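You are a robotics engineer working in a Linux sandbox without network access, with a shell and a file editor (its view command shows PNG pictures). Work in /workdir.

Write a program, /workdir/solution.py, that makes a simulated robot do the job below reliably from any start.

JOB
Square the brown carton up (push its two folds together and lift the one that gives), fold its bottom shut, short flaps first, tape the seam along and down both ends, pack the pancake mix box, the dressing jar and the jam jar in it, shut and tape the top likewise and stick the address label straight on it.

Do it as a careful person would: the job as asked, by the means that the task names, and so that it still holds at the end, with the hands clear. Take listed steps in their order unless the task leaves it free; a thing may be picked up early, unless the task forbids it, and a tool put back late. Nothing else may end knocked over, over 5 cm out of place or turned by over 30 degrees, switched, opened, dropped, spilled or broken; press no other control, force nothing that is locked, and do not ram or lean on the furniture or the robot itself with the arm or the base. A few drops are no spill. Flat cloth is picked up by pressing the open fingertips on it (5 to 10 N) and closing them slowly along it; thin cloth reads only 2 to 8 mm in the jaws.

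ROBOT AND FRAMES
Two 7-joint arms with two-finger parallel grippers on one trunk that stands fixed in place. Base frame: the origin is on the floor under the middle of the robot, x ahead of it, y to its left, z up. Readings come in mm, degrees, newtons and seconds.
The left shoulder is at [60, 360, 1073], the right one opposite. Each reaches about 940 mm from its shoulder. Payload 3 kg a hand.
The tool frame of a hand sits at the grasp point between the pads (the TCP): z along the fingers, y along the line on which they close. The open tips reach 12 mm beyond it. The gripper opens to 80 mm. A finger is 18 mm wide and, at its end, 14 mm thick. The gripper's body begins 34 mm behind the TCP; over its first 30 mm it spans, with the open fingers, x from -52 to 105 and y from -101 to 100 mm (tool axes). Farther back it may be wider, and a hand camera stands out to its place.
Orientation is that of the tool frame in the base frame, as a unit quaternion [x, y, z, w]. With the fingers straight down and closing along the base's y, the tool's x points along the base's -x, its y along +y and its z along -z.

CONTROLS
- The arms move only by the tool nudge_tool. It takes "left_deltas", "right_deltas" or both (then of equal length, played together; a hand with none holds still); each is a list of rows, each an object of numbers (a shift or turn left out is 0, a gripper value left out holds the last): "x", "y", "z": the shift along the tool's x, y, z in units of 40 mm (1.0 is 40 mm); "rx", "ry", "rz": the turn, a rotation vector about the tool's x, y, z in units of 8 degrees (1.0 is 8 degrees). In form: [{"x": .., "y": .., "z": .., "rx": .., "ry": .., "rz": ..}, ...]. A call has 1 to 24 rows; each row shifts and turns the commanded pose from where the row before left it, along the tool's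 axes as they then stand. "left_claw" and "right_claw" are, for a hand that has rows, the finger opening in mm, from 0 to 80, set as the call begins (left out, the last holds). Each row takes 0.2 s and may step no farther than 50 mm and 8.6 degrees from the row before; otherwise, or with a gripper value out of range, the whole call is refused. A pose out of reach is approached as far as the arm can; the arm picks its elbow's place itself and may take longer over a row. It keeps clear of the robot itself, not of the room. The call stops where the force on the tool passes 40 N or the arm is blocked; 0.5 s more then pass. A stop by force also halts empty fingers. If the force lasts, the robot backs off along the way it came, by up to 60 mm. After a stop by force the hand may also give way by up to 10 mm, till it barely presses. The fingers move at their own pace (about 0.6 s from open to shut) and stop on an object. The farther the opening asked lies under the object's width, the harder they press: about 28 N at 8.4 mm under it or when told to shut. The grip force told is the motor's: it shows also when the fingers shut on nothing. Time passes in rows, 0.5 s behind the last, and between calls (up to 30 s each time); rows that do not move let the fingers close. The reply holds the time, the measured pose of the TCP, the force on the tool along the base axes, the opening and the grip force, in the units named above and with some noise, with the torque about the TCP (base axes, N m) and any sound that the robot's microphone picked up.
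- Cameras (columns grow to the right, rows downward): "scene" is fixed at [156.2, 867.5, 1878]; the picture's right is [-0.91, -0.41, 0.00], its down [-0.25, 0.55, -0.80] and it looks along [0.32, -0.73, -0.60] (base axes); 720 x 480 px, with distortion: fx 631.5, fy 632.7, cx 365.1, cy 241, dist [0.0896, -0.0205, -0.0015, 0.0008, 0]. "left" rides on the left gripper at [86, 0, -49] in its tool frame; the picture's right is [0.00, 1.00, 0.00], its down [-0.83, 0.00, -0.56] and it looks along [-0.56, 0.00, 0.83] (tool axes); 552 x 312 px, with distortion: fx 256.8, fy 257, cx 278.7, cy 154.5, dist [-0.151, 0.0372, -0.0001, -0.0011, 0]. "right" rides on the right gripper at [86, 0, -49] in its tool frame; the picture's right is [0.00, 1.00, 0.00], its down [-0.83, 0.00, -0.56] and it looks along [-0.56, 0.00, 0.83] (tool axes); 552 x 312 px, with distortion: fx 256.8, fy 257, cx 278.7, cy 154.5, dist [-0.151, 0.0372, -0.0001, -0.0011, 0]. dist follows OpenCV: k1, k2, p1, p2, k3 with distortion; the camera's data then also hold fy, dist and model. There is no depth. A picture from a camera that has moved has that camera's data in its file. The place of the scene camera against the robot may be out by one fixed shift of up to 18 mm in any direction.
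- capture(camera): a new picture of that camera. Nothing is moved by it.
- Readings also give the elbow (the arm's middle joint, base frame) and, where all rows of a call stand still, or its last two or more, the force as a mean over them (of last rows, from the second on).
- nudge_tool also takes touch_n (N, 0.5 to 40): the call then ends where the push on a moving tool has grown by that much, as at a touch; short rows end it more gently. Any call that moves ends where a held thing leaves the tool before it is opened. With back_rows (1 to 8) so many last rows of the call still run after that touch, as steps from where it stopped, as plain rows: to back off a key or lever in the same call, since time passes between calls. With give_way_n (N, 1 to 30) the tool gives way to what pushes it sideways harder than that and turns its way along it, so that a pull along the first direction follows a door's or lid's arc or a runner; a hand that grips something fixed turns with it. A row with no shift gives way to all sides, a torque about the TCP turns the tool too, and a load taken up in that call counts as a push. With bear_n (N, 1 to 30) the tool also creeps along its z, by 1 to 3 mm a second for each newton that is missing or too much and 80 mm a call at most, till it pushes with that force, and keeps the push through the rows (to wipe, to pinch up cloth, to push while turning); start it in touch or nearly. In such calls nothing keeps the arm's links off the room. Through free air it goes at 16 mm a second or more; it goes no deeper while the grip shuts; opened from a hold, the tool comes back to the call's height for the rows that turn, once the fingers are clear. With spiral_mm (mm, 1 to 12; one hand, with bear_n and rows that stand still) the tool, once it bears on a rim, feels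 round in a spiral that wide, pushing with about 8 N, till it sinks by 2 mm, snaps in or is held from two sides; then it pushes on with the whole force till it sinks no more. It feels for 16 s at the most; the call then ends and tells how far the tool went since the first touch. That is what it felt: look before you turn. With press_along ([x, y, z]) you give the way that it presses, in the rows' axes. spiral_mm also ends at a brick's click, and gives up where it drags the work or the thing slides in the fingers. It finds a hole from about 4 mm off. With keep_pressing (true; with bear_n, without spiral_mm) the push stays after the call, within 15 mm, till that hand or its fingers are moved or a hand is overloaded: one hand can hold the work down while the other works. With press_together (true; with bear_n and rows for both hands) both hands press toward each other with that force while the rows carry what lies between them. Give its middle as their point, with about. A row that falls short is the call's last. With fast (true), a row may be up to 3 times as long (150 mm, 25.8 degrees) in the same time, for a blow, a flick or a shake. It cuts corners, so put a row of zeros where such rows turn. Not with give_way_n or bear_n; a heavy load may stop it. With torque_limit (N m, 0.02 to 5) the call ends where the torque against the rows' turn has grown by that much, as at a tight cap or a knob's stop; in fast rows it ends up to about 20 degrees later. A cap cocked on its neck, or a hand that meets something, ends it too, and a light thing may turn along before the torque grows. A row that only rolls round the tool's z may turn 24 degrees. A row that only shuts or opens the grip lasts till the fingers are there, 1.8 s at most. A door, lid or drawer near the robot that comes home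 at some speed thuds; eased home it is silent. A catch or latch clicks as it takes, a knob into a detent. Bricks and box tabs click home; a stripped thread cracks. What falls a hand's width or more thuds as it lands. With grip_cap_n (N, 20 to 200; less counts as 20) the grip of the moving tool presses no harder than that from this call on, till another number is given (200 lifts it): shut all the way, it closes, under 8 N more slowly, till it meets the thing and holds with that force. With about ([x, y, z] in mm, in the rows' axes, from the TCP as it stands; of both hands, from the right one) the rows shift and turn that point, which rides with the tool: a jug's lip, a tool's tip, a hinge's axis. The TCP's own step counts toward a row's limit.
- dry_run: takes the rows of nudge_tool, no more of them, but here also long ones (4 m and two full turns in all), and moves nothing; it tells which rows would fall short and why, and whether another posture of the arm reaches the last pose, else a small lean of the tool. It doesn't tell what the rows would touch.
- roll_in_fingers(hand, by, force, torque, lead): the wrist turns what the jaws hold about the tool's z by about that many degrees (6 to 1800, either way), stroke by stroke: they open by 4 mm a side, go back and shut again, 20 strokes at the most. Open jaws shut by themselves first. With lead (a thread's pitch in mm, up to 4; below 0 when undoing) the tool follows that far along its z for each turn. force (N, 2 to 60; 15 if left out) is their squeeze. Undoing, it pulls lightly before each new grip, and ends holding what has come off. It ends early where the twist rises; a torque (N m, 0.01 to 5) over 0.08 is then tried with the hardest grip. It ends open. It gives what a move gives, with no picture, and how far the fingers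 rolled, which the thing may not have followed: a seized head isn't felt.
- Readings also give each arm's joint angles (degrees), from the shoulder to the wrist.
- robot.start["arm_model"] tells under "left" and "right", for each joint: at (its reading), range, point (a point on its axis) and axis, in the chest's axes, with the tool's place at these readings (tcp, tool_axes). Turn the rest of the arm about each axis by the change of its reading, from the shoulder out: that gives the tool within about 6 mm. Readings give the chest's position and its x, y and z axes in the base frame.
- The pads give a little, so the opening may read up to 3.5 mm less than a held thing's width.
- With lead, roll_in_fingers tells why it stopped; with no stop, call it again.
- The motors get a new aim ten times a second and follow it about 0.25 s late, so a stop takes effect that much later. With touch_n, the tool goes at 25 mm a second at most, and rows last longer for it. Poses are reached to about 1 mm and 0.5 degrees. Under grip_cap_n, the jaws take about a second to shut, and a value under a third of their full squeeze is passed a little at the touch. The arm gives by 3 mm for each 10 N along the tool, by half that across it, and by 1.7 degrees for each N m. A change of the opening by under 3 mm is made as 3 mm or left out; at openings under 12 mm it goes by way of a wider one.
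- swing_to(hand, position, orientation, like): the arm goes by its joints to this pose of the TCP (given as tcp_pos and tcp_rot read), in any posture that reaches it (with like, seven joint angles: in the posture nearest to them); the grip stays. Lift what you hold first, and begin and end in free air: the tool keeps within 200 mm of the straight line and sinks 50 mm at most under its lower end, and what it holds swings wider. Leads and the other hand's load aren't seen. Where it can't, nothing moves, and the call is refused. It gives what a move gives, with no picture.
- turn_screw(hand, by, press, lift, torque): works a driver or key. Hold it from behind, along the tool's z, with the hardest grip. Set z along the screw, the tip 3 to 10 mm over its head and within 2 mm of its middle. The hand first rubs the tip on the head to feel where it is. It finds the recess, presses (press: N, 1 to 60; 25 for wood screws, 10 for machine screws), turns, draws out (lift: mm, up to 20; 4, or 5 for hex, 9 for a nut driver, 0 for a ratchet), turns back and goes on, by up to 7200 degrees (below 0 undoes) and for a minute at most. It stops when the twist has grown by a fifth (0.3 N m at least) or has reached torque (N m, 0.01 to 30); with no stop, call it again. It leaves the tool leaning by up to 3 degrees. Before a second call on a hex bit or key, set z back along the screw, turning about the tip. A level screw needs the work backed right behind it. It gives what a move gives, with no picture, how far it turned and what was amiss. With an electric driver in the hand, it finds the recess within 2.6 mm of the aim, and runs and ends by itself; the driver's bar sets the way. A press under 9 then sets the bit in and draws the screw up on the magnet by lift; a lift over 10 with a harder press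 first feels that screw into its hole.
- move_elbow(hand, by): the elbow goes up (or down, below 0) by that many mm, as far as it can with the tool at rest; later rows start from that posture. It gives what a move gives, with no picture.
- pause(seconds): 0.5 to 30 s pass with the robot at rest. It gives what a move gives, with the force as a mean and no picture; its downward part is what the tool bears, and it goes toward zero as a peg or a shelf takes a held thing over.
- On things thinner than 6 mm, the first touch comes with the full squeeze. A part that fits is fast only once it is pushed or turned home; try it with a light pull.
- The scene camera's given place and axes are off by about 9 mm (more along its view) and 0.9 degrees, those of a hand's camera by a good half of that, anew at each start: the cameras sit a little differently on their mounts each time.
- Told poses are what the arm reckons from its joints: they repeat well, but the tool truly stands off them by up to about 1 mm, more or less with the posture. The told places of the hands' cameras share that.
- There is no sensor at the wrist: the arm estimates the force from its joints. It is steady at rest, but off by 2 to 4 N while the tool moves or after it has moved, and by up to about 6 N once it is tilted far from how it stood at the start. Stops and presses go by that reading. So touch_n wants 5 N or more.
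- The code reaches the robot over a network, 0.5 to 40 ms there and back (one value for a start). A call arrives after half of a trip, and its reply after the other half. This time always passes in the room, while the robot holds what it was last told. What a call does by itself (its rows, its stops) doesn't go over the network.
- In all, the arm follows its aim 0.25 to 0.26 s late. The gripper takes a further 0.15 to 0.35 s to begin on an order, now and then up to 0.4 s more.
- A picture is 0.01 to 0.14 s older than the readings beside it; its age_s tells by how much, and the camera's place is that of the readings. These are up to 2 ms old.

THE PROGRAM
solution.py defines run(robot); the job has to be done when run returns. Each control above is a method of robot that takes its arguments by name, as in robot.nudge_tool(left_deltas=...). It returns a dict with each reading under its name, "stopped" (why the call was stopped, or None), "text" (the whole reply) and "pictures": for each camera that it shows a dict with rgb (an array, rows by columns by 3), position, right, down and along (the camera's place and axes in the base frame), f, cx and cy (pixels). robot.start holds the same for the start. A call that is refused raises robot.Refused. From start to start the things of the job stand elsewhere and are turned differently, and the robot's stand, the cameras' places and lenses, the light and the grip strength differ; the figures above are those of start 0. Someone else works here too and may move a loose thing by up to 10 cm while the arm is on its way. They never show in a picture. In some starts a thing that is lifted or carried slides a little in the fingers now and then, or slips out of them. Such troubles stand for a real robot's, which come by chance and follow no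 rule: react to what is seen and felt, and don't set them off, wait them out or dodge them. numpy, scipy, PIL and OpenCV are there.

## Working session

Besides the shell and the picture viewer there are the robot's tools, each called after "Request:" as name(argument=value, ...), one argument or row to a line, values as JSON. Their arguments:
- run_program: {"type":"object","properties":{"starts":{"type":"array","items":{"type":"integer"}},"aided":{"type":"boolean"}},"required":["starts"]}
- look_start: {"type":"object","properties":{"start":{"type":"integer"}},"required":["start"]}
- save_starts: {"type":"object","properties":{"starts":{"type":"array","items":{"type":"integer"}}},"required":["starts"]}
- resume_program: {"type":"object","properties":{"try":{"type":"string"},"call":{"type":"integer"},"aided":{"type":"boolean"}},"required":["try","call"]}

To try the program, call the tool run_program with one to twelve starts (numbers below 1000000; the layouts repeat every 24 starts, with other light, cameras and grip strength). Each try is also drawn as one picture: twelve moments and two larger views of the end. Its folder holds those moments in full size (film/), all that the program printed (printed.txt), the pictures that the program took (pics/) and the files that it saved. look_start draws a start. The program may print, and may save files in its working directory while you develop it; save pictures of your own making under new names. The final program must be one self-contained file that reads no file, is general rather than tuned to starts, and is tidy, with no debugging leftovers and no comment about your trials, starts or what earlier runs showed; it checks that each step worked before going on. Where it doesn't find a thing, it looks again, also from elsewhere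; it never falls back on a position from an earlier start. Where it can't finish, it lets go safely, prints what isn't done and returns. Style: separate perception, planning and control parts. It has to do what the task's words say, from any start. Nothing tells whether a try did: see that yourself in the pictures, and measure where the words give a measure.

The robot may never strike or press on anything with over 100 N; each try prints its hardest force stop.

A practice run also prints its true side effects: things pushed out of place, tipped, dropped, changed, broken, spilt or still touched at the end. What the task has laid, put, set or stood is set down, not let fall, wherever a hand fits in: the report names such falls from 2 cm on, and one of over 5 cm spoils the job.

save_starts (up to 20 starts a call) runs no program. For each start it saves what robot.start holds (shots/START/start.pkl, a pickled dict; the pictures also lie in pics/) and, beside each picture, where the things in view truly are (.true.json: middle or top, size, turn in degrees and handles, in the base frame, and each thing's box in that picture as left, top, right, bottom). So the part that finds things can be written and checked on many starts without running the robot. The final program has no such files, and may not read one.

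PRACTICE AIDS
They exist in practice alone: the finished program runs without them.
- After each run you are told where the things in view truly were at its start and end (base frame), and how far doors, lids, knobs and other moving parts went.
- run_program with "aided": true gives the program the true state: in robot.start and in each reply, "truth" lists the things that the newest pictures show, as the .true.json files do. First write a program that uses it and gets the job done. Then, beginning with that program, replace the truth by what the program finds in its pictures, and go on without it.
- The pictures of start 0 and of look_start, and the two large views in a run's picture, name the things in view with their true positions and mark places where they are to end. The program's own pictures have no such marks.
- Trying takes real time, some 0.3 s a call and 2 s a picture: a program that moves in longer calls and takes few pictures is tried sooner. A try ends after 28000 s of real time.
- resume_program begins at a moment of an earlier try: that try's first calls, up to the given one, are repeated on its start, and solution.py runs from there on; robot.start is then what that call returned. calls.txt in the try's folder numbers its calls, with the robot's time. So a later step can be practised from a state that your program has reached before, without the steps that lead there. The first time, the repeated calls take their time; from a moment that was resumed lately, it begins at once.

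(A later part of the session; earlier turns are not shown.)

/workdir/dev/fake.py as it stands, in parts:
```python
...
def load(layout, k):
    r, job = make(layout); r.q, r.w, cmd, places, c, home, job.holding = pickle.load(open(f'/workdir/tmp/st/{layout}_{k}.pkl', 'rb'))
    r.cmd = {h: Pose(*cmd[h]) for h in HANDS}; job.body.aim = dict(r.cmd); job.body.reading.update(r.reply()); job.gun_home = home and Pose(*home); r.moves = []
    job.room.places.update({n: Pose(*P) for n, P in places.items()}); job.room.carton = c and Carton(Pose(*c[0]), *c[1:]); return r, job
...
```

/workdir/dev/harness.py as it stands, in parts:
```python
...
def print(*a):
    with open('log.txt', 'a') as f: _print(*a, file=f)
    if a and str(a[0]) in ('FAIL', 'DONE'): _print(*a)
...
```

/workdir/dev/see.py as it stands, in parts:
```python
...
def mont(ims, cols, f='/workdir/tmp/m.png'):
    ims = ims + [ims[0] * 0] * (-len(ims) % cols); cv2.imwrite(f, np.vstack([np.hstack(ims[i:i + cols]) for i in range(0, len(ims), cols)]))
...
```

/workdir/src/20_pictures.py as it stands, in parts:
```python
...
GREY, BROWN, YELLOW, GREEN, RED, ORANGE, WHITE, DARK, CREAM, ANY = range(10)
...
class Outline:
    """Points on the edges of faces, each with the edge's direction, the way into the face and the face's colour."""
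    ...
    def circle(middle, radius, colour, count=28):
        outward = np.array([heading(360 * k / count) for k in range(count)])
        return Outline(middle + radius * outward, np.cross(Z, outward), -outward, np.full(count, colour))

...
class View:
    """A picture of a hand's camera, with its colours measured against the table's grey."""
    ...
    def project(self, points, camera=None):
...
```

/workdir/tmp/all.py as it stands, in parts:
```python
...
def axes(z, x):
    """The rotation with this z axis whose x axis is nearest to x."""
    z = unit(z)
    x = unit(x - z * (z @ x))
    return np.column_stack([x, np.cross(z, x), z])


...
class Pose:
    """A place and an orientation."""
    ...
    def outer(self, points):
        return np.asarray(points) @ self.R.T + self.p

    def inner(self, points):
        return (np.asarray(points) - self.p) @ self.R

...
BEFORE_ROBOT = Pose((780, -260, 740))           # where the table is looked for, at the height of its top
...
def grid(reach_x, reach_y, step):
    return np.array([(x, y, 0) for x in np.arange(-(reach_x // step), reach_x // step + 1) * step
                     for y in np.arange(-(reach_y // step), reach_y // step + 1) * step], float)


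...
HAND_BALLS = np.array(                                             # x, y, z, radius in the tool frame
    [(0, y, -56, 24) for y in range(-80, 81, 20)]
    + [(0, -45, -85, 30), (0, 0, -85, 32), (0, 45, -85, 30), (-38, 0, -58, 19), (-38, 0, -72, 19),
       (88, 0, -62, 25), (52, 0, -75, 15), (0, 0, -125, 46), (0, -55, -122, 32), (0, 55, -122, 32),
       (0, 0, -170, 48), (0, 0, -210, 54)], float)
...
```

```bash
cd /workdir && cat src/20_pictures.py
```

```text
# =============================================================================================
# Perception: pictures, and outlines that are fitted to them
# =============================================================================================

GREY, BROWN, YELLOW, GREEN, RED, ORANGE, WHITE, DARK, CREAM, ANY = range(10)
COLOURS = {             # hue, saturation, and brightness against the table's: limits for none, full, full, none
    GREY: (None, (-1, 0, 0.08, 0.14), (0.4, 0.6, 1.25, 1.5)),
    BROWN: ((14, 23, 42, 50), (0.22, 0.33, 0.72, 0.85), (0.1, 0.25, 8, 9)),
    YELLOW: ((37, 43, 76, 84), (0.17, 0.27, 1, 2), (0.6, 0.9, 8, 9)),
    GREEN: ((70, 90, 150, 170), (0.08, 0.18, 1, 2), (0.1, 0.25, 8, 9)),
    RED: ((-25, -14, 10, 18), (0.3, 0.45, 1, 2), (0.3, 0.6, 8, 9)),
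    ORANGE: ((10, 18, 38, 45), (0.12, 0.26, 1, 2), (0.5, 0.8, 8, 9)),
    WHITE: (None, (-1, 0, 0.1, 0.2), (1.05, 1.25, 8, 9)),
    DARK: (None, (-1, 0, 0.3, 0.5), (-1, 0, 0.6, 0.8)),
    CREAM: (None, (0, 0.04, 0.25, 0.35), (0.8, 1.05, 8, 9)),
    ANY: (None, None, None),
}


def shifted(pose, change, about=None):
    """A pose shifted along x and y and turned about the upright through a point."""
    about, spin = pose.p if about is None else about, turn(Z, change[2])
    return Pose(about + spin @ (pose.p - about) + level(change), spin @ pose.R)


class Outline:
    """Points on the edges of faces, each with the edge's direction, the way into the face and the face's colour."""

    def __init__(self, points, along, inward, colours):
        self.points, self.along, self.inward, self.colours = points, along, inward, colours

    @staticmethod
    def join(outlines):
        return Outline(*(np.concatenate(parts) for parts in zip(*(vars(outline).values() for outline in outlines))))

    @staticmethod
    def lines(corners, colour, spacing=9, normal=Z):
        """Edges from corner to corner, anticlockwise round a face."""
        edges = []
        for a, b in zip(np.array(corners[:-1], float), np.array(corners[1:], float)):
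            count = max(2, round(np.linalg.norm(b - a) / spacing))
            along = np.tile(unit(b - a), (count, 1))
            edges.append(Outline(a + np.outer((np.arange(count) + 0.5) / count, b - a), along, np.cross(normal, along), np.full(count, colour)))
        return Outline.join(edges)

    @staticmethod
    def rectangle(x, y, z, colour, spacing=9):
        return Outline.lines([(x[i], y[j], z) for i, j in ((0, 0), (1, 0), (1, 1), (0, 1), (0, 0))], colour, spacing)

    @staticmethod
    def circle(middle, radius, colour, count=28):
        outward = np.array([heading(360 * k / count) for k in range(count)])
        return Outline(middle + radius * outward, np.cross(Z, outward), -outward, np.full(count, colour))

    def placed(self, pose):
        return Outline(pose.outer(self.points), self.along @ pose.R.T, self.inward @ pose.R.T, self.colours)

    def part(self, chosen):
        return Outline(*(values[chosen] for values in vars(self).values()))


class View:
    """A picture of a hand's camera, with its colours measured against the table's grey."""

    def __init__(self, picture, mount, table_points):
        left, _, right = np.linalg.svd(np.column_stack([picture[axis] for axis in ('right', 'down', 'along')]))
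        self.told = Pose(picture['position'], left @ right)
        self.camera = self.told @ mount
        self.focus, self.middle = vec(picture['f'], picture['fy']), vec(picture['cx'], picture['cy'])
        self.lens = picture['dist']
        self.rgb = cv2.GaussianBlur(picture['rgb'].astype(np.float32), (0, 0), 0.7)
        self.clear = self.mask(picture['hiding'])
        self.rgb /= self.table_colour(table_points)
        hue, saturation, brightness = cv2.split(cv2.cvtColor(self.rgb, cv2.COLOR_RGB2HSV))
        self.shares = np.ones((len(COLOURS), *hue.shape), np.float32) * self.clear
        for colour, limits in COLOURS.items():
            for values, limit in zip((wrap(hue), saturation, brightness), limits):
                self.shares[colour] *= np.interp(values, limit, (0, 1, 1, 0)) if limit else 1

    def project(self, points, camera=None):
        local = (camera or self.camera).inner(points)
        flat = np.clip(local[..., :2] / np.maximum(local[..., 2:], 1), -3, 3)
        x, y, (k1, k2, p1, p2, k3) = flat[..., 0], flat[..., 1], self.lens
        r = x * x + y * y
        radial = 1 + r * (k1 + r * (k2 + r * k3))
        bent = np.stack([x * radial + 2 * p1 * x * y + p2 * (r + 2 * x * x), y * radial + p1 * (r + 2 * y * y) + 2 * p2 * x * y], -1)
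        return bent * self.focus + self.middle

    def scale(self, points):
        """Pixels to the mm."""
        return self.focus[0] / np.maximum((points - self.camera.p) @ self.camera.z, 40)

    def mask(self, balls):
        """1 where the picture is not hidden by these balls."""
        clear = np.zeros(self.rgb.shape[:2], np.float32)
        clear[3:-3, 3:-3] = 1
        for ball in balls[self.camera.inner(balls[:, :3])[:, 2] > balls[:, 3]]:
            rim = Pose(ball[:3], axes(ball[:3] - self.camera.p, self.camera.y)).outer(Outline.circle(0 * Z, ball[3] + 2, ANY).points)
            cv2.fillPoly(clear, [self.project(rim).astype(np.int32)], 0)
        return clear

    def pixel(self, uv):
        return (np.clip(uv[..., 1] + 0.5, 0, self.rgb.shape[0] - 1).astype(int),
                np.clip(uv[..., 0] + 0.5, 0, self.rgb.shape[1] - 1).astype(int))

    def share(self, colour, uv):
        return self.shares[(colour, *self.pixel(uv))]

    def table_colour(self, points):
        """The table is the coolest of the light surfaces at these points."""
        pixels = self.pixel(self.project(points))
        colours = self.rgb[pixels][self.clear[pixels] > 0] + 1
        if len(colours) < 30:
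            colours = self.rgb[self.clear > 0][::50] + 1
        colours = colours[colours[:, 1] > 0.6 * np.percentile(colours[:, 1], 75)]
        coolness = colours[:, 2] / colours[:, 0]
        return np.median(colours[coolness >= np.percentile(coolness, 95) - 0.06], axis=0)

    def shows(self, points, solids):
        """Which points are in the picture and not behind a solid."""
        shown = self.share(ANY, self.project(points)) > 0
        for solid in solids:
            start = solid.pose.inner(points)
            sight = solid.pose.inner(self.camera.p) - start + 1e-9
            cuts = np.array([(side * (solid.half - 0.6) - start) / sight for side in (-1, 1)])
            enters, leaves = cuts.min(axis=0).max(axis=1), cuts.max(axis=0).min(axis=1)
            shown &= (enters > leaves) | (leaves < 0) | (enters > 1)
        return shown

    def weights(self, points):
        """Edges that fall together in the picture share one weight."""
        uv = self.project(points).astype(np.float32)
        return 1 / np.exp(-np.square(uv[:, None] - uv).sum(axis=-1) / 50).sum(axis=1)

    def trace(self, points, along, inward):
        """Where edge points lie in the picture, and the ways out of their faces there."""
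        uv = self.project(points)
        direction = self.project(points + along) - uv
        normal = direction[..., ::-1] * (1, -1) / (np.linalg.norm(direction, axis=-1, keepdims=True) + 1e-9)
        return uv, normal * np.where((normal * (self.project(points + inward) - uv)).sum(axis=-1, keepdims=True) > 0, -1, 1)

    def evidence(self, points, along, inward, colours, slack):
        """How much each edge point has its colour within and another one without, slack mm from it."""
        uv, normal = self.trace(points, along, inward)
        across = normal * np.maximum(1.6, slack * self.scale(points))[..., None]
        within, without = self.rgb[self.pixel(uv - across)], self.rgb[self.pixel(uv + across)]
        contrast = np.abs(within - without).sum(axis=-1) / (within + without + 0.2).sum(axis=-1)
        return self.share(colours, uv - across) * self.share(ANY, uv + across) * np.tanh(contrast / 0.1)

    def unevenness(self, points):
        """How much the colours at some points of one face differ."""
        colours = self.rgb[self.pixel(self.project(points))]
        usual = np.median(colours, axis=0) if len(points) else np.ones(3)
        return np.tanh((np.abs(colours - usual).sum(axis=1) / usual.sum() / 0.25) ** 2) @ self.weights(points)

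    def edges(self, outline, reach):
        """For each edge point the clearest edge within reach pixels: its place, its normal and how clear it is."""
        uv, normal = self.trace(outline.points, outline.along, outline.inward)
        offsets = np.arange(-reach - 3, reach + 3.1, 0.5)
        line = uv[:, None] + normal[:, None] * offsets[:, None]
        profile = sum(cv2.remap(self.rgb, (line + normal[:, None, ::-1] * (aside, -aside)).astype(np.float32), None, cv2.INTER_LINEAR)
                      for aside in (-1.5, 0, 1.5))
        slope = np.linalg.norm(profile[:, 2:] - profile[:, :-2], axis=-1) / 3
        before, peak, after = slope[:, 4:-6], slope[:, 5:-5], slope[:, 6:-4]
        clearness = np.tanh(peak / 0.08) * (peak >= np.maximum(before, after)) * self.share(outline.colours[:, None], line[:, 2:-10])
        best = (np.arange(len(uv)), (clearness * (1 - 0.4 * (offsets[6:-6] / reach) ** 2)).argmax(axis=1))
        finer = (after - before)[best] / (4 * (2 * peak - before - after)[best] + 1e-9)
        return uv + normal * (offsets[6:-6][best[1]] + np.clip(finer, -0.25, 0.25))[:, None], normal, clearness[best]


def search(sights, about, shifts, turns, step):
    """The change (x, y, turn about a point) with which a thing suits the views best.

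    sights lists each view with the thing's outline and the weights of its points; step is that of the shifts."""
    changes = np.array([(*shift[:2], angle) for shift in shifts for angle in turns], float)
    steps = vec(step, step, turns[1] - turns[0] if len(turns) > 1 else 0)
    around = np.unique(np.array(list(itertools.product((-1, 0, 1), repeat=3))) * (steps > 0), axis=0)

    def suits(changes):
        spins, total = np.array([turn(Z, angle).T for angle in changes[:, 2]]), 0
        for view, outline, weights in sights:
            points, along, inward = np.stack([outline.points - about, outline.along, outline.inward])[:, None] @ spins
            points = points + about + (changes * (1, 1, 0))[:, None]
            total += (view.evidence(points, along, inward, outline.colours, 0.8 * steps[0]) * weights).sum(axis=1)
        return total
    while True:
        scores = np.concatenate([suits(changes[first:first + 2000]) for first in range(0, len(changes), 2000)])
        changes = changes[np.argsort(-scores)[:24]]
        if steps[0] <= 2.5:
            return changes[0]
        steps /= 2
        changes = np.unique((changes[:, None] + around * steps).reshape(-1, 3), axis=0)


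def adjust(model, spreads, views, shown, reaches=(4, 3, 2, 2)):
    """Fits the changes of a model to the edges in the views, and tells for each view which edge points agree.

    model(changes) gives the outline and the cameras; shown tells which of its points each view shows."""
    changes, spreads = np.zeros(len(spreads)), np.array(spreads, float)
    used = [k for k in range(len(views)) if shown[k].any()]
    for reach in reaches if used else ():
        outline, cameras = model(changes)
        for view, camera in zip(views, cameras):
            view.camera = camera
        found = [views[k].edges(outline.part(shown[k]), reach) for k in used]
        places, normals, clearness = (np.concatenate(parts) for parts in zip(*found))

        def misses(changes):
            outline, cameras = model(changes)
            return ((np.vstack([views[k].project(outline.points[shown[k]], cameras[k]) for k in used]) - places) * normals).sum(axis=1)
        miss = misses(changes)
        slopes = np.column_stack([misses(changes + 0.1 * one) - miss for one in np.eye(len(changes))]) / 0.1
        step = np.zeros(len(changes))
        for width in (reach, reach / 2, reach / 3, reach / 3):
            weights = clearness / (1 + ((miss + slopes @ step) / width) ** 2) ** 2
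            step = -np.linalg.solve(slopes.T * weights @ slopes + np.diag(4 / spreads ** 2),
                                    slopes.T * weights @ miss + 4 * changes / spreads ** 2)
        changes = changes + step
    agreeing = np.zeros(np.shape(shown), bool)
    if used:
        agreeing[np.array(shown)] = (clearness > 0.3) & (np.abs(miss + slopes @ step) < 1.5)
    return changes, agreeing
```

```bash
cd /workdir && for s in 4 6 13; do echo == $s; cut -c1-400 runs/081_start$s/log.txt; done; cat dev/see.py; cat runs/080_start*/log.txt | cut -c1-200 | head -60
```

```text
== 4
  survey 3 True  leaf 66/79 labe 82/94 tape 234/241 panc 36/36 dres 24/33 jam  21/30 cart 702/889
    1 t35 6  all 2298/2738 mount [6.5 2.1 3.2] [-0.1  0.2 -0.3] tabl [ 793.1 -167.6] 45 leaf [808.8  69.9] 46 labe [ 941.6 -438.4] 32 tape [1069.5 -285.7] 132 panc [408.2  -6. ] 123 dres [501.4 -94.4] 42 jam  [581.   86.5] 42
[ 793.1 -167.6  740. ] 44.91276737914882
    2 t46 r   tape 86/86 [1069.9 -285.5] 132 err(-1.1 -0.5 -0.4)  
    3 t54 r   labe 42/42 [ 942.6 -438.6] 32 err(-1.4 -0.6 -0.2)  
== 6
    1 t8 survey 3 False  leaf 63/80 labe 70/106 tape 196/249 panc 18/108 dres 16/20 jam  21/45 cart 643/849
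    2 t8 survey 3 False  leaf 63/80 labe 70/106 tape 196/249 panc 18/108 dres 16/20 jam  21/45 cart 643/849
  survey 4 True  leaf 89/121 labe 70/106 tape 204/278 panc 26/67 dres 31/36 jam  36/47 cart 713/988
    3 t64 7  all 2321/2960 mount [ 2.3  2.5 -1.5] [-0.4  0.   0.3] tabl [ 795.2 -167.4] 45 leaf [779.7  71.6] 46 labe [ 922.2 -399.8] 62 tape [1031.2 -237.4] 131 panc [488.1 -87.8] -27 dres [480.7  51.2] 42 jam  [587.    0.3] 42
[ 795.2 -167.4  740. ] 44.849897888886154
    4 t75 r   tape 85/86 [1031.7 -237.6] 131 err(1.7 -0.6 -0.4)  
    5 t82 r   labe 42/42 [ 923.2 -399.2] 62 err(1.2 0.8 -0.7)  
== 13
  survey 3 True  leaf 71/77 labe 80/103 tape 203/237 panc 49/58 dres 31/31 jam  26/43 cart 685/895
    1 t37 6  all 2319/2785 mount [0.9 3.4 2.1] [ 0.6 -0.1 -0.3] tabl [ 796.4 -169.2] 45 leaf [747.4  78.2] 52 labe [ 921.3 -402.5] 34 tape [1046.6 -241.5] 123 panc [488.6 -70.3] 90 dres [589.6 -11.1] 45 jam  [1042.9 -293.5] 45
[ 796.4 -169.2  740. ] 44.92119798698464
    2 t48 r   tape 86/86 [1047.9 -241.2] 123 err(2.9 -0.2 0.1)  
    3 t55 r   labe 42/42 [ 923.2 -401.2] 35 err(2.2 0.8 -0.4)  
"""offline perception tests on saved looks"""
import sys, glob, pickle, time
exec(compile(''.join(open(f).read() for f in sorted(glob.glob('/workdir/src/*.py'))), '/workdir/tmp/all.py', 'exec'))
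open('/workdir/tmp/all.py', 'w').write(''.join(open(f).read() for f in sorted(glob.glob('/workdir/src/*.py'))))
np.set_printoptions(precision=1, suppress=True, linewidth=200)
def look(f):
    d = pickle.load(open(f, 'rb'))
    for v in d['views']:
        v['rgb'] = cv2.imdecode(v['png'], 1); v.setdefault('hand', 'right')
        if 'hiding' not in v:
            T = Pose(*d['tool']); b = finger_balls(d['opening']); v['hiding'] = np.column_stack([T.outer(b[:, :3]), b[:, 3]])
    return d
def state(s):
    r = Room(); r.places.update({n: Pose(*P) for n, P in s['places'].items()}); c = s['carton']
    r.carton = c and Carton(Pose(*c['pose']), c['upper'], c['lower'], c['skew'])
    if c and not s.get('centred') and not r.carton.stands(): r.carton = Carton.lying(r.carton.changed(skew=90).floor(), c['skew'])
    return r
class Spy(Eyes):
    log = []; ims = []
    def report(s, name, thing, views, shown, agreeing):
        s.log.append('%s %d/%d' % (name[:4], agreeing.sum(), np.sum(shown))); s.last = name, thing, views, shown, agreeing
    def draw(s, Z=2, only=None):
        name, thing, views, shown, agreeing = s.last; out = []
        o = thing if isinstance(thing, Outline) else s.outline(name, thing)
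        for k, v in enumerate(views):
            im = cv2.resize(np.clip(v.rgb * 135 * (0.6 + 0.4 * v.clear[..., None]), 0, 255).astype(np.uint8)[:, :, ::-1], None, fx=Z, fy=Z, interpolation=cv2.INTER_CUBIC)
            for p, a in zip(v.project(o.points[shown[k]]), agreeing[k][shown[k]]):
                cv2.circle(im, tuple(np.round(((p + .5) * Z - .5) * 16).astype(int)), 16, (0, 255, 0) if a else (255, 0, 0), -1, cv2.LINE_AA, 4)
            out.append(im)
        return out
def mont(ims, cols, f='/workdir/tmp/m.png'):
    ims = ims + [ims[0] * 0] * (-len(ims) % cols); cv2.imwrite(f, np.vstack([np.hstack(ims[i:i + cols]) for i in range(0, len(ims), cols)]))
def err(a, b, name=''):
    if isinstance(a, Carton):
        e = a.pose.p[:2] - b.pose.p[:2]; y = math.degrees(to_rotvec(a.pose.R @ b.pose.R.T)[2])
        return '(%.1f %.1f %.1f)' % (*e, y) + (' flaps %s skew %.1f' % (np.array(a.upper) - b.upper, a.skew) if a.skew > 10 else '')
    return '(%.1f %.1f %.1f)' % (*(a.p - b.p)[:2], 0 if 'jar' in name else wrap(a.yaw - b.yaw, 180 if name == PANCAKE else 360))
def true_state(d):
    r = state(d['after']); T = d['truth']
    for n in (*GOODS, GUN, FEEDER, LEAFLET):
        t = T.get({GUN: 'red tape gun'}.get(n, n))
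        if t: r.places[n] = Pose.upright((*t['centre'][:2], 740), t['yaw'] + 90 * (n in (FEEDER, LEAFLET)))
    r.places[TABLE] = Pose((792, -331, 740)); return r
def calibrated(run, verbose=True):
    d = next(d for d in map(look, sorted(glob.glob(run + '/look*.pkl'))[:3]) if d['kind'] == 'calibrate'); true = true_state(d); e = Spy(Room()); e.log = []
    t = time.time(); ok = e.survey(d['views'][:3]); t1 = time.time()
    show = lambda: print('  ', *['%s%s' % (n[:4], err(P, true.places[n], n)) for n, P in e.room.places.items()], e.room.carton and err(e.room.carton, true.carton))
    if verbose: print(run[-11:], ok, *e.log); show()
    if ok: e.calibrate(d['views'])
    if verbose: show(); m = e.mounts['right']; print('   mount', m.p, np.round(np.degrees(to_rotvec(m.R)), 2).tolist(), e.log[-1], 'cpu %.1f %.1f' % (t1 - t, time.time() - t1))
    return e
def replay(e,files,ims=None,kinds=('locate','inspect')):
    for f in files:
        d=look(f)
        if d['kind'] not in kinds: continue
        e.room=state(d['prior']); tr=state(d['after']); t=time.time(); e.log=[]
        for r in (e.room,tr): r.places[TABLE]=Pose((792,-331,740))
        if d['kind']=='locate':
            ok=e.locate(d['name'],d['views'][0]); out=err(e.room.places[d['name']],tr.places[d['name']],d['name'])
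        else: ok=e.inspect(d['views']); out=err(e.room.carton,tr.carton)
        print(f[14:17],f[-7:-4],d['views'][0]['hand'][0],'' if ok else 'MISS',*e.log,out,'%.1fs'%(time.time()-t))
        if ims is not None and d['kind']=='inspect': ims+=e.draw(1.5)
  survey 3 True  leaf 93/104 labe 45/82 tape 164/178 panc 72/72 dres 24/30 jam  30/30 cart 691/818
    1 t27 r   tape 82/86 [ 928.2 -555.9] 88 err(-0.8 -0.9 -1.5)  
    2 t38 r   tape 46/90 [ 929.4 -558.9] 90 err(0.4 -3.9 -0.3)  
above t44 L [ 399.8  229.9 1099.4] F[ 0.4 -0.4  2.1] w80.1 R [ 913.5 -520.2  816.8] F[ 0.3 -2.5  1. ] w50.0
down t45 L [ 399.8  229.9 1099.4] F[ 0.5 -0.4  2. ] w80.1 R [ 913.9 -520.1  808.8] F[ 1.1 -1.2  4.2] w50.0
shut t47 L [ 399.8  230.  1099.4] F[ 0.5 -0.4  2.1] w80.1 R [ 914.2 -519.9  808.8] F[-0.5 -0.7  5.1] w27.4
    3 t47 pinch [ 0.5 -0.4  2.1] [-0.5 -0.7  5.1] 27.4 rips 0 snaps 0 (array([-133.5,  191.2, -158.7]), 0)
moved t49 L [ 400.   229.8 1099.4] F[ 0.6 -0.6  1. ] w80.1 R [ 879.4 -521.7  808.9] F[ 3.  -0.4  6.3] w27.4
goal [ 902.6 -556.6  740. ] 103.45907057615963
    4 t61 r   tape 70/86 [ 898.5 -555.7] 99 err(-0.5 -0.7 -1.1)  
    5 t72 r   tape 48/99 [ 902.1 -556.8] 98 err(3.1 -1.8 -1.9)  
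above t79 L [ 399.9  229.9 1099.4] F[-0.2  0.  -0.2] w80.1 R [ 884.1 -520.6  816.9] F[-0.3 -0.9  1.9] w50.0
down t80 L [ 399.8  229.9 1099.4] F[ 0.1  0.1 -0.2] w80.1 R [ 884.2 -521.4  809.2] F[-1.7 -0.5  6.9] w50.0
shut t82 L [ 399.8  229.9 1099.4] F[ 0.1  0.1 -0.2] w80.1 R [ 884.2 -521.9  809.2] F[-0.5 -2.6  6. ] w27.4
    6 t82 pinch [ 0.1  0.1 -0.2] [-0.5 -2.6  6. ] 27.4 rips 0 snaps 0 (array([-184. ,  110.1, -137. ]), 0)
moved t85 L [ 399.8  229.8 1099.4] F[ 0.5  0.5 -0.3] w80.1 R [ 865.5 -539.2  809.2] F[-0.9 -1.3  5.5] w27.4
goal [ 863.5 -580.1  740. ] 68.94677045355056
    7 t96 r   tape 82/86 [ 862.5 -576.6] 71 err(0.5 -0.6 -0.4)  
    8 t105 r   tape 49/99 [ 864.6 -577. ] 70 err(2.6 -1.0 -1.2)  
above t110 L [ 400.1  229.8 1099.3] F[0.1 0.9 0.5] w80.1 R [ 865.2 -535.7  816.6] F[ 1.2 -1.7  0.6] w50.0
down t112 L [ 399.8  229.9 1099.4] F[-0.1  1.   0.5] w80.1 R [ 864.8 -536.2  809.2] F[-1.5 -1.   2.7] w50.0
shut t114 L [ 399.8  229.9 1099.4] F[0.  1.  0.5] w80.1 R [ 864.7 -536.7  809.4] F[-0.5 -0.7  2.6] w27.4
    9 t114 pinch [0.  1.  0.5] [-0.5 -0.7  2.6] 27.4 rips 0 snaps 0 (array([-106.3,  179.6,  -97.4]), 0)
moved t118 L [ 399.8  229.9 1099.4] F[0.8 0.  0.5] w80.1 R [ 892.1 -521.6  809.1] F[-1.5 -1.4  3.9] w27.4
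goal [ 906.1 -559.4  740. ] 90.56722616979647
   10 t133 r   tape 71/86 [ 905.6 -556.6] 92 err(1.6 0.4 -0.4)  
  survey 3 True  leaf 92/96 labe 84/84 tape 154/161 panc 72/72 dres 30/33 jam  29/29 cart 616/766
    1 t28 r   tape 85/86 [ 947.9 -589.2] 88 err(-3.1 1.8 -0.7)  
    2 t43 r MISS  tape 30/95 [ 947.9 -589.2] 88 err(-3.1 1.8 -0.7)  
above t48 L [ 400.4  230.3 1100.1] F[-0.4 -0.8 -1.7] w80.0 R [ 933.6 -550.5  817.3] F[-1.6  0.7 -0.6] w49.9
down t50 L [ 400.3  230.3 1100.1] F[-0.3 -0.7 -1.9] w80.0 R [ 933.9 -550.3  808.8] F[-2.   2.7  3.7] w49.9
shut t51 L [ 400.3  230.3 1100.1] F[-0.5 -0.7 -1.6] w80.0 R [ 933.8 -550.2  808.7] F[-1.9  1.9  4. ] w0.0
    3 t51 pinch [-0.5 -0.7 -1.6] [-1.9  1.9  4. ] 0.0 rips 0 snaps 0 (array([-170.5,  118. , -200.9]), 0)
moved t53 L [ 400.3  230.2 1100.1] F[-0.5 -0.6 -1.8] w80.0 R [ 898.8 -556.   807.2] F[-0.8  2.4  1.8] w0.0
goal [ 922.3 -590.   740. ] 103.2550683859922
    4 t69 r   tape 85/86 [ 958.6 -589.6] 83 err(-3.4 1.4 -0.9) BY 36 
```

```bash
cd /workdir && grep -h "SHORT" runs/07*/log.txt runs/08*/log.txt | cut -c1-260 | sort | uniq -c | sort -rn | head -8; grep -h -i "out of reach" -r runs/07*/ runs/08*/ --include=*.txt | cut -c1-250 | sort | uniq -c | sort -rn | head -5; grep -E "TROUBLE|FAIL|DONE|stopped" runs/078*/log.txt | cut -c1-190 | sed 's/runs.078_start//; s/.log.txt//' | head -70
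```

```text
      1     SHORT ['right hand out of reach, approached as far as the arm can: row 6 (row 6: the arm is stretched; short by 6.0 mm and 0.0 degrees)'] [99.6, 54.0, -56.1, 97.9, 25.2, 26.7, 42.1] [-11.3, 84.5, 10.4, 23.4, -10.6, 72.5, -105.5]
      1     SHORT ['right hand out of reach, approached as far as the arm can: row 4 (row 4: the arm is stretched; short by 6.0 mm and 0.0 degrees)'] [100.0, 61.2, -60.9, 91.2, 34.1, 33.0, 40.2] [-10.8, 81.4, 8.6, 27.0, -9.2, 71.8, -105.0]
      1     SHORT ['right hand out of reach, approached as far as the arm can: row 3 (row 3: the arm is stretched; short by 9.0 mm and 0.0 degrees)'] [33.2, -35.6, -10.4, 147.7, -6.9, 67.0, 27.4] [-27.3, 65.3, 19.1, 26.2, -14.5, 87.2, -47.3]
      1     SHORT ['right hand out of reach, approached as far as the arm can: row 3 (row 3: the arm is stretched; short by 10.0 mm and 0.0 degrees)'] [33.2, -35.6, -10.4, 147.7, -6.9, 67.0, 27.4] [-27.9, 65.9, 20.3, 28.0, -15.6, 85.3, -47.0]
      1     SHORT ['right hand out of reach, approached as far as the arm can: row 3 (row 3: the arm is stretched; short by 10.0 mm and 0.0 degrees)'] [33.2, -35.6, -10.4, 147.7, -6.9, 67.0, 27.4] [-26.7, 63.6, 16.5, 26.4, -12.0, 88.1, -47.7]
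      1     SHORT ['right hand out of reach, approached as far as the arm can: row 3 (row 3: the arm is stretched; short by 10.0 mm and 0.0 degrees)'] [-9.1, -38.4, 26.1, 146.6, 16.8, 69.8, 6.2] [-9.8, 64.0, 3.4, 30.0, -2.7, 85.7, -106.8]
      1     SHORT ['right hand out of reach, approached as far as the arm can: row 12 (row 12: the arm is stretched; short by 10.0 mm and 0.0 degrees)'] [-9.1, -38.4, 26.1, 146.6, 16.8, 69.8, 6.2] [-10.5, 66.6, 6.1, 27.9, -5.3, 85.3, -106.3]
      1     SHORT ['left hand out of reach, approached as far as the arm can: row 5 (row 5: the arm would meet the other arm; short by 10.0 mm and 0.0 degrees)'] [38.4, 29.9, 12.0, 97.8, 137.1, -10.4, -101.8] [-118.3, -47.6, 120.6, 112.1, 79.7, 68.5, 50.8]
      1 left hand out of reach, approached as far as the arm can: row 8 (row 8: the arm would meet the other arm; short by 3.0 mm and 0.0 degrees)
      1     SHORT ['right hand out of reach, approached as far as the arm can: row 6 (row 6: the arm is stretched; short by 6.0 mm and 0.0 degrees)'] [99.6, 54.0, -56.1, 97.9, 25.2, 26.7, 42.1] [-11.3, 84.5, 10.4, 23.4, -10.6, 72.5, -105.5]
      1     SHORT ['right hand out of reach, approached as far as the arm can: row 4 (row 4: the arm is stretched; short by 6.0 mm and 0.0 degrees)'] [100.0, 61.2, -60.9, 91.2, 34.1, 33.0, 40.2] [-10.8, 81.4, 8.6, 27.0, -9.2, 71.8, -105.0]
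      1     SHORT ['right hand out of reach, approached as far as the arm can: row 3 (row 3: the arm is stretched; short by 9.0 mm and 0.0 degrees)'] [33.2, -35.6, -10.4, 147.7, -6.9, 67.0, 27.4] [-27.3, 65.3, 19.1, 26.2, -14.5, 87.2, -47.3]
      1     SHORT ['right hand out of reach, approached as far as the arm can: row 3 (row 3: the arm is stretched; short by 10.0 mm and 0.0 degrees)'] [33.2, -35.6, -10.4, 147.7, -6.9, 67.0, 27.4] [-27.9, 65.9, 20.3, 28.0, -15.6, 85.3, -47.0]
0:  TROUBLE the fingers met something beside the pancake mix box [('take', 1899)]
0:    stopped stopped in row 3 (right hand): the held thing left the tool; the commanded pose is now the
0:  TROUBLE stopped in row 3 (right hand): the held thing left the tool; the commanded pose is now the measured one [('take', 1903)]
0:  TROUBLE the tape gun is not to be seen [('close', 2159), ('stage_gun', 2239), ('slide_gun', 2227), ('approach', 1860), ('find', 1841)]
0:  TROUBLE the tape gun is not to be seen [('close', 2159), ('stage_gun', 2237), ('find', 1841)]
0:  TROUBLE the tape gun is not to be seen [('close', 2159), ('stage_gun', 2237), ('find', 1841)]
0:FAIL the tape gun is not to be seen
1:  TROUBLE the tape has not stuck all along the seam and down both ends [('close', 2168), ('tape', 2307)]
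1:  TROUBLE there is nothing under the pancake mix box [('set_down', 1916)]
1:  TROUBLE the left hand fell short [('close', 2167), ('fold_long_flaps', 2145)]
1:  TROUBLE the tape has not stuck all along the seam and down both ends [('close', 2168), ('tape', 2307)]
1:  TROUBLE the right hand finds no way there [('close', 2168), ('tape', 2293), ('reach', 1726)]
1:FAIL the right hand finds no way there
10:    stopped stopped in row 7 (right hand): the force on the tool passed its limit at 40 N (the reading
10:  TROUBLE stopped in row 7 (right hand): the force on the tool passed its limit at 40 N (the readings are from after the stop); the commanded pose is now the measure
10:    stopped stopped in row 9 (right hand): the held thing left the tool; the commanded pose is now the
10:  TROUBLE stopped in row 9 (right hand): the held thing left the tool; the commanded pose is now the measured one []
10:    stopped stopped in row 1 (right hand): the held thing left the tool; the commanded pose is now the
10:    stopped stopped in row 16 (right hand): the force on the tool passed its limit at 40 N (the readin
10:  TROUBLE stopped in row 16 (right hand): the force on the tool passed its limit at 40 N (the readings are from after the stop); the commanded pose is now the measur
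10:DONE 1708
12:  TROUBLE not all things are to be seen [('survey', 1884)]
12:  TROUBLE not all things are to be seen [('survey', 1884)]
12:  TROUBLE not all things are to be seen [('survey', 1884)]
12:FAIL not all things are to be seen
15:  TROUBLE the tape gun does not go back to its place [('return_gun', 2256)]
15:    stopped stopped in row 2 (right hand): the force on the tool passed its limit at 40 N (the reading
15:  TROUBLE stopped in row 2 (right hand): the force on the tool passed its limit at 40 N (the readings are from after the stop); the commanded pose is now the measure
15:  TROUBLE the left hand fell short [('close', 2167), ('fold_long_flaps', 2137), ('fold_left_flap', 2128), ('press_along', 2082)]
15:DONE 1784
18:  TROUBLE the tape gun is not to be seen [('close', 2159), ('stage_gun', 2237), ('find', 1841)]
18:  TROUBLE the tape gun is not to be seen [('close', 2159), ('stage_gun', 2237), ('find', 1841)]
18:  TROUBLE the tape gun is not to be seen [('close', 2159), ('stage_gun', 2237), ('find', 1841)]
18:FAIL the tape gun is not to be seen
2:    stopped stopped in row 3 (right hand): the held thing left the tool; the commanded pose is now the
2:  TROUBLE stopped in row 3 (right hand): the held thing left the tool; the commanded pose is now the measured one [('take', 1903)]
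2:  TROUBLE the robot refused: the controller broke the call off; the robot may have moved [('label', 2359), ('press_label', 2349), ('reach', 1723), ('travel', 1748), (
2:  TROUBLE the carton is not to be seen [('label', 2355), ('inspect', 1853)]
20:    stopped stopped in row 3 (right hand): the held thing left the tool; the commanded pose is now the
20:  TROUBLE stopped in row 3 (right hand): the held thing left the tool; the commanded pose is now the measured one [('take', 1903)]
20:  TROUBLE the right hand cannot reach there [('close', 2159), ('stage_gun', 2239), ('slide_gun', 2227), ('approach', 1862), ('<lambda>', 2227), ('gun_dragging', 1594
20:  TROUBLE the right hand cannot reach there [('close', 2159), ('stage_gun', 2239), ('slide_gun', 2227), ('approach', 1862), ('<lambda>', 2227), ('gun_dragging', 1594
20:  TROUBLE the right hand cannot reach there [('close', 2159), ('stage_gun', 2239), ('slide_gun', 2227), ('approach', 1862), ('<lambda>', 2227), ('gun_dragging', 1594
20:FAIL the right hand cannot reach there
3:  TROUBLE the right hand fell short [('close', 2168), ('tape', 2290), ('take_gun', 2247), ('take', 1899)]
3:  TROUBLE the tape has not stuck all along the seam and down both ends [('close', 2168), ('tape', 2307)]
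3:  TROUBLE the tape gun is not to be seen [('close', 2159), ('stage_gun', 2237), ('find', 1841)]
3:FAIL the tape gun is not to be seen
5:  TROUBLE the right hand cannot reach there [('close', 2159), ('stage_gun', 2239), ('slide_gun', 2227), ('approach', 1862), ('<lambda>', 2227), ('gun_dragging', 1594)
5:  TROUBLE the right hand cannot reach there [('close', 2159), ('stage_gun', 2239), ('slide_gun', 2227), ('approach', 1862), ('<lambda>', 2227), ('gun_dragging', 1594)
5:  TROUBLE the right hand cannot reach there [('close', 2159), ('stage_gun', 2239), ('slide_gun', 2227), ('approach', 1862), ('<lambda>', 2227), ('gun_dragging', 1594)
5:FAIL the right hand cannot reach there
7:  TROUBLE the dressing jar is not in the fingers [('take', 1900)]
7:  TROUBLE the left hand finds no way there [('close', 2167), ('fold_long_flaps', 2137), ('fold_left_flap', 2127), ('reach', 1726)]
7:  TROUBLE the left hand finds no way there [('close', 2167), ('fold_long_flaps', 2137), ('fold_left_flap', 2127), ('reach', 1726)]
7:  TROUBLE the left hand finds no way there [('close', 2167), ('fold_long_flaps', 2137), ('fold_left_flap', 2127), ('reach', 1726)]
7:FAIL the left hand finds no way there
9:  TROUBLE the right hand finds no way there [('close', 2168), ('tape', 2305), ('put_back', 1923), ('reach', 1726)]
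9:FAIL the right hand finds no way there
```

```bash
cd /workdir && cat > tmp/t5.py <<'E'
exec(open('/workdir/dev/see.py').read())
d = pickle.load(open('/workdir/runs/081_start0/hand.pkl','rb'))
ims=[]
for pic,(p,R),q in d:
    pic=dict(pic,hand='left',hiding=np.zeros((0,4)))
    v=View(pic,Pose((0,0,0)),BEFORE_ROBOT.outer(grid(200,400,12)))
    im=cv2.resize(pic['rgb'][:,:,::-1].copy(),None,fx=1.6,fy=1.6,interpolation=cv2.INTER_CUBIC)
    T=Pose(p,R)
    for b in HAND_BALLS:
        c=T.outer(b[:3])
        rim=Pose(c,axes(c-v.camera.p,v.camera.y)).outer(Outline.circle(0*Z,b[3],ANY).points)
        cv2.polylines(im,[((v.project(rim)+.5)*1.6).astype(np.int32)],True,(0,0,255) if abs(b[1])==55 else (0,200,0),1,cv2.LINE_AA)
    ims.append(im); print(T.inner(v.camera.p), q)
mont(ims[:4],2)
E
python3 tmp/t5.py
```

```text
[ 232.8  233.5 -132.2] [[  0.9 -14.7  31.2 145.7  10.1  47.5  69.5]]
[  -1.5  330.6 -130.5] [[  7.  -14.1  25.  145.9   8.   47.1  25.8]]
[-234.3  233.8 -129.6] [[ 12.6 -13.6  19.3 145.9   6.2  47.  -17.7]]
[-330.9   -0.7 -129.3] [[ 18.  -13.1  13.9 145.9   4.4  46.9 -61.5]]
[-233.1 -234.6 -130.1] [[  23.2  -12.9    8.7  145.9    2.7   46.9 -105.3]]
```

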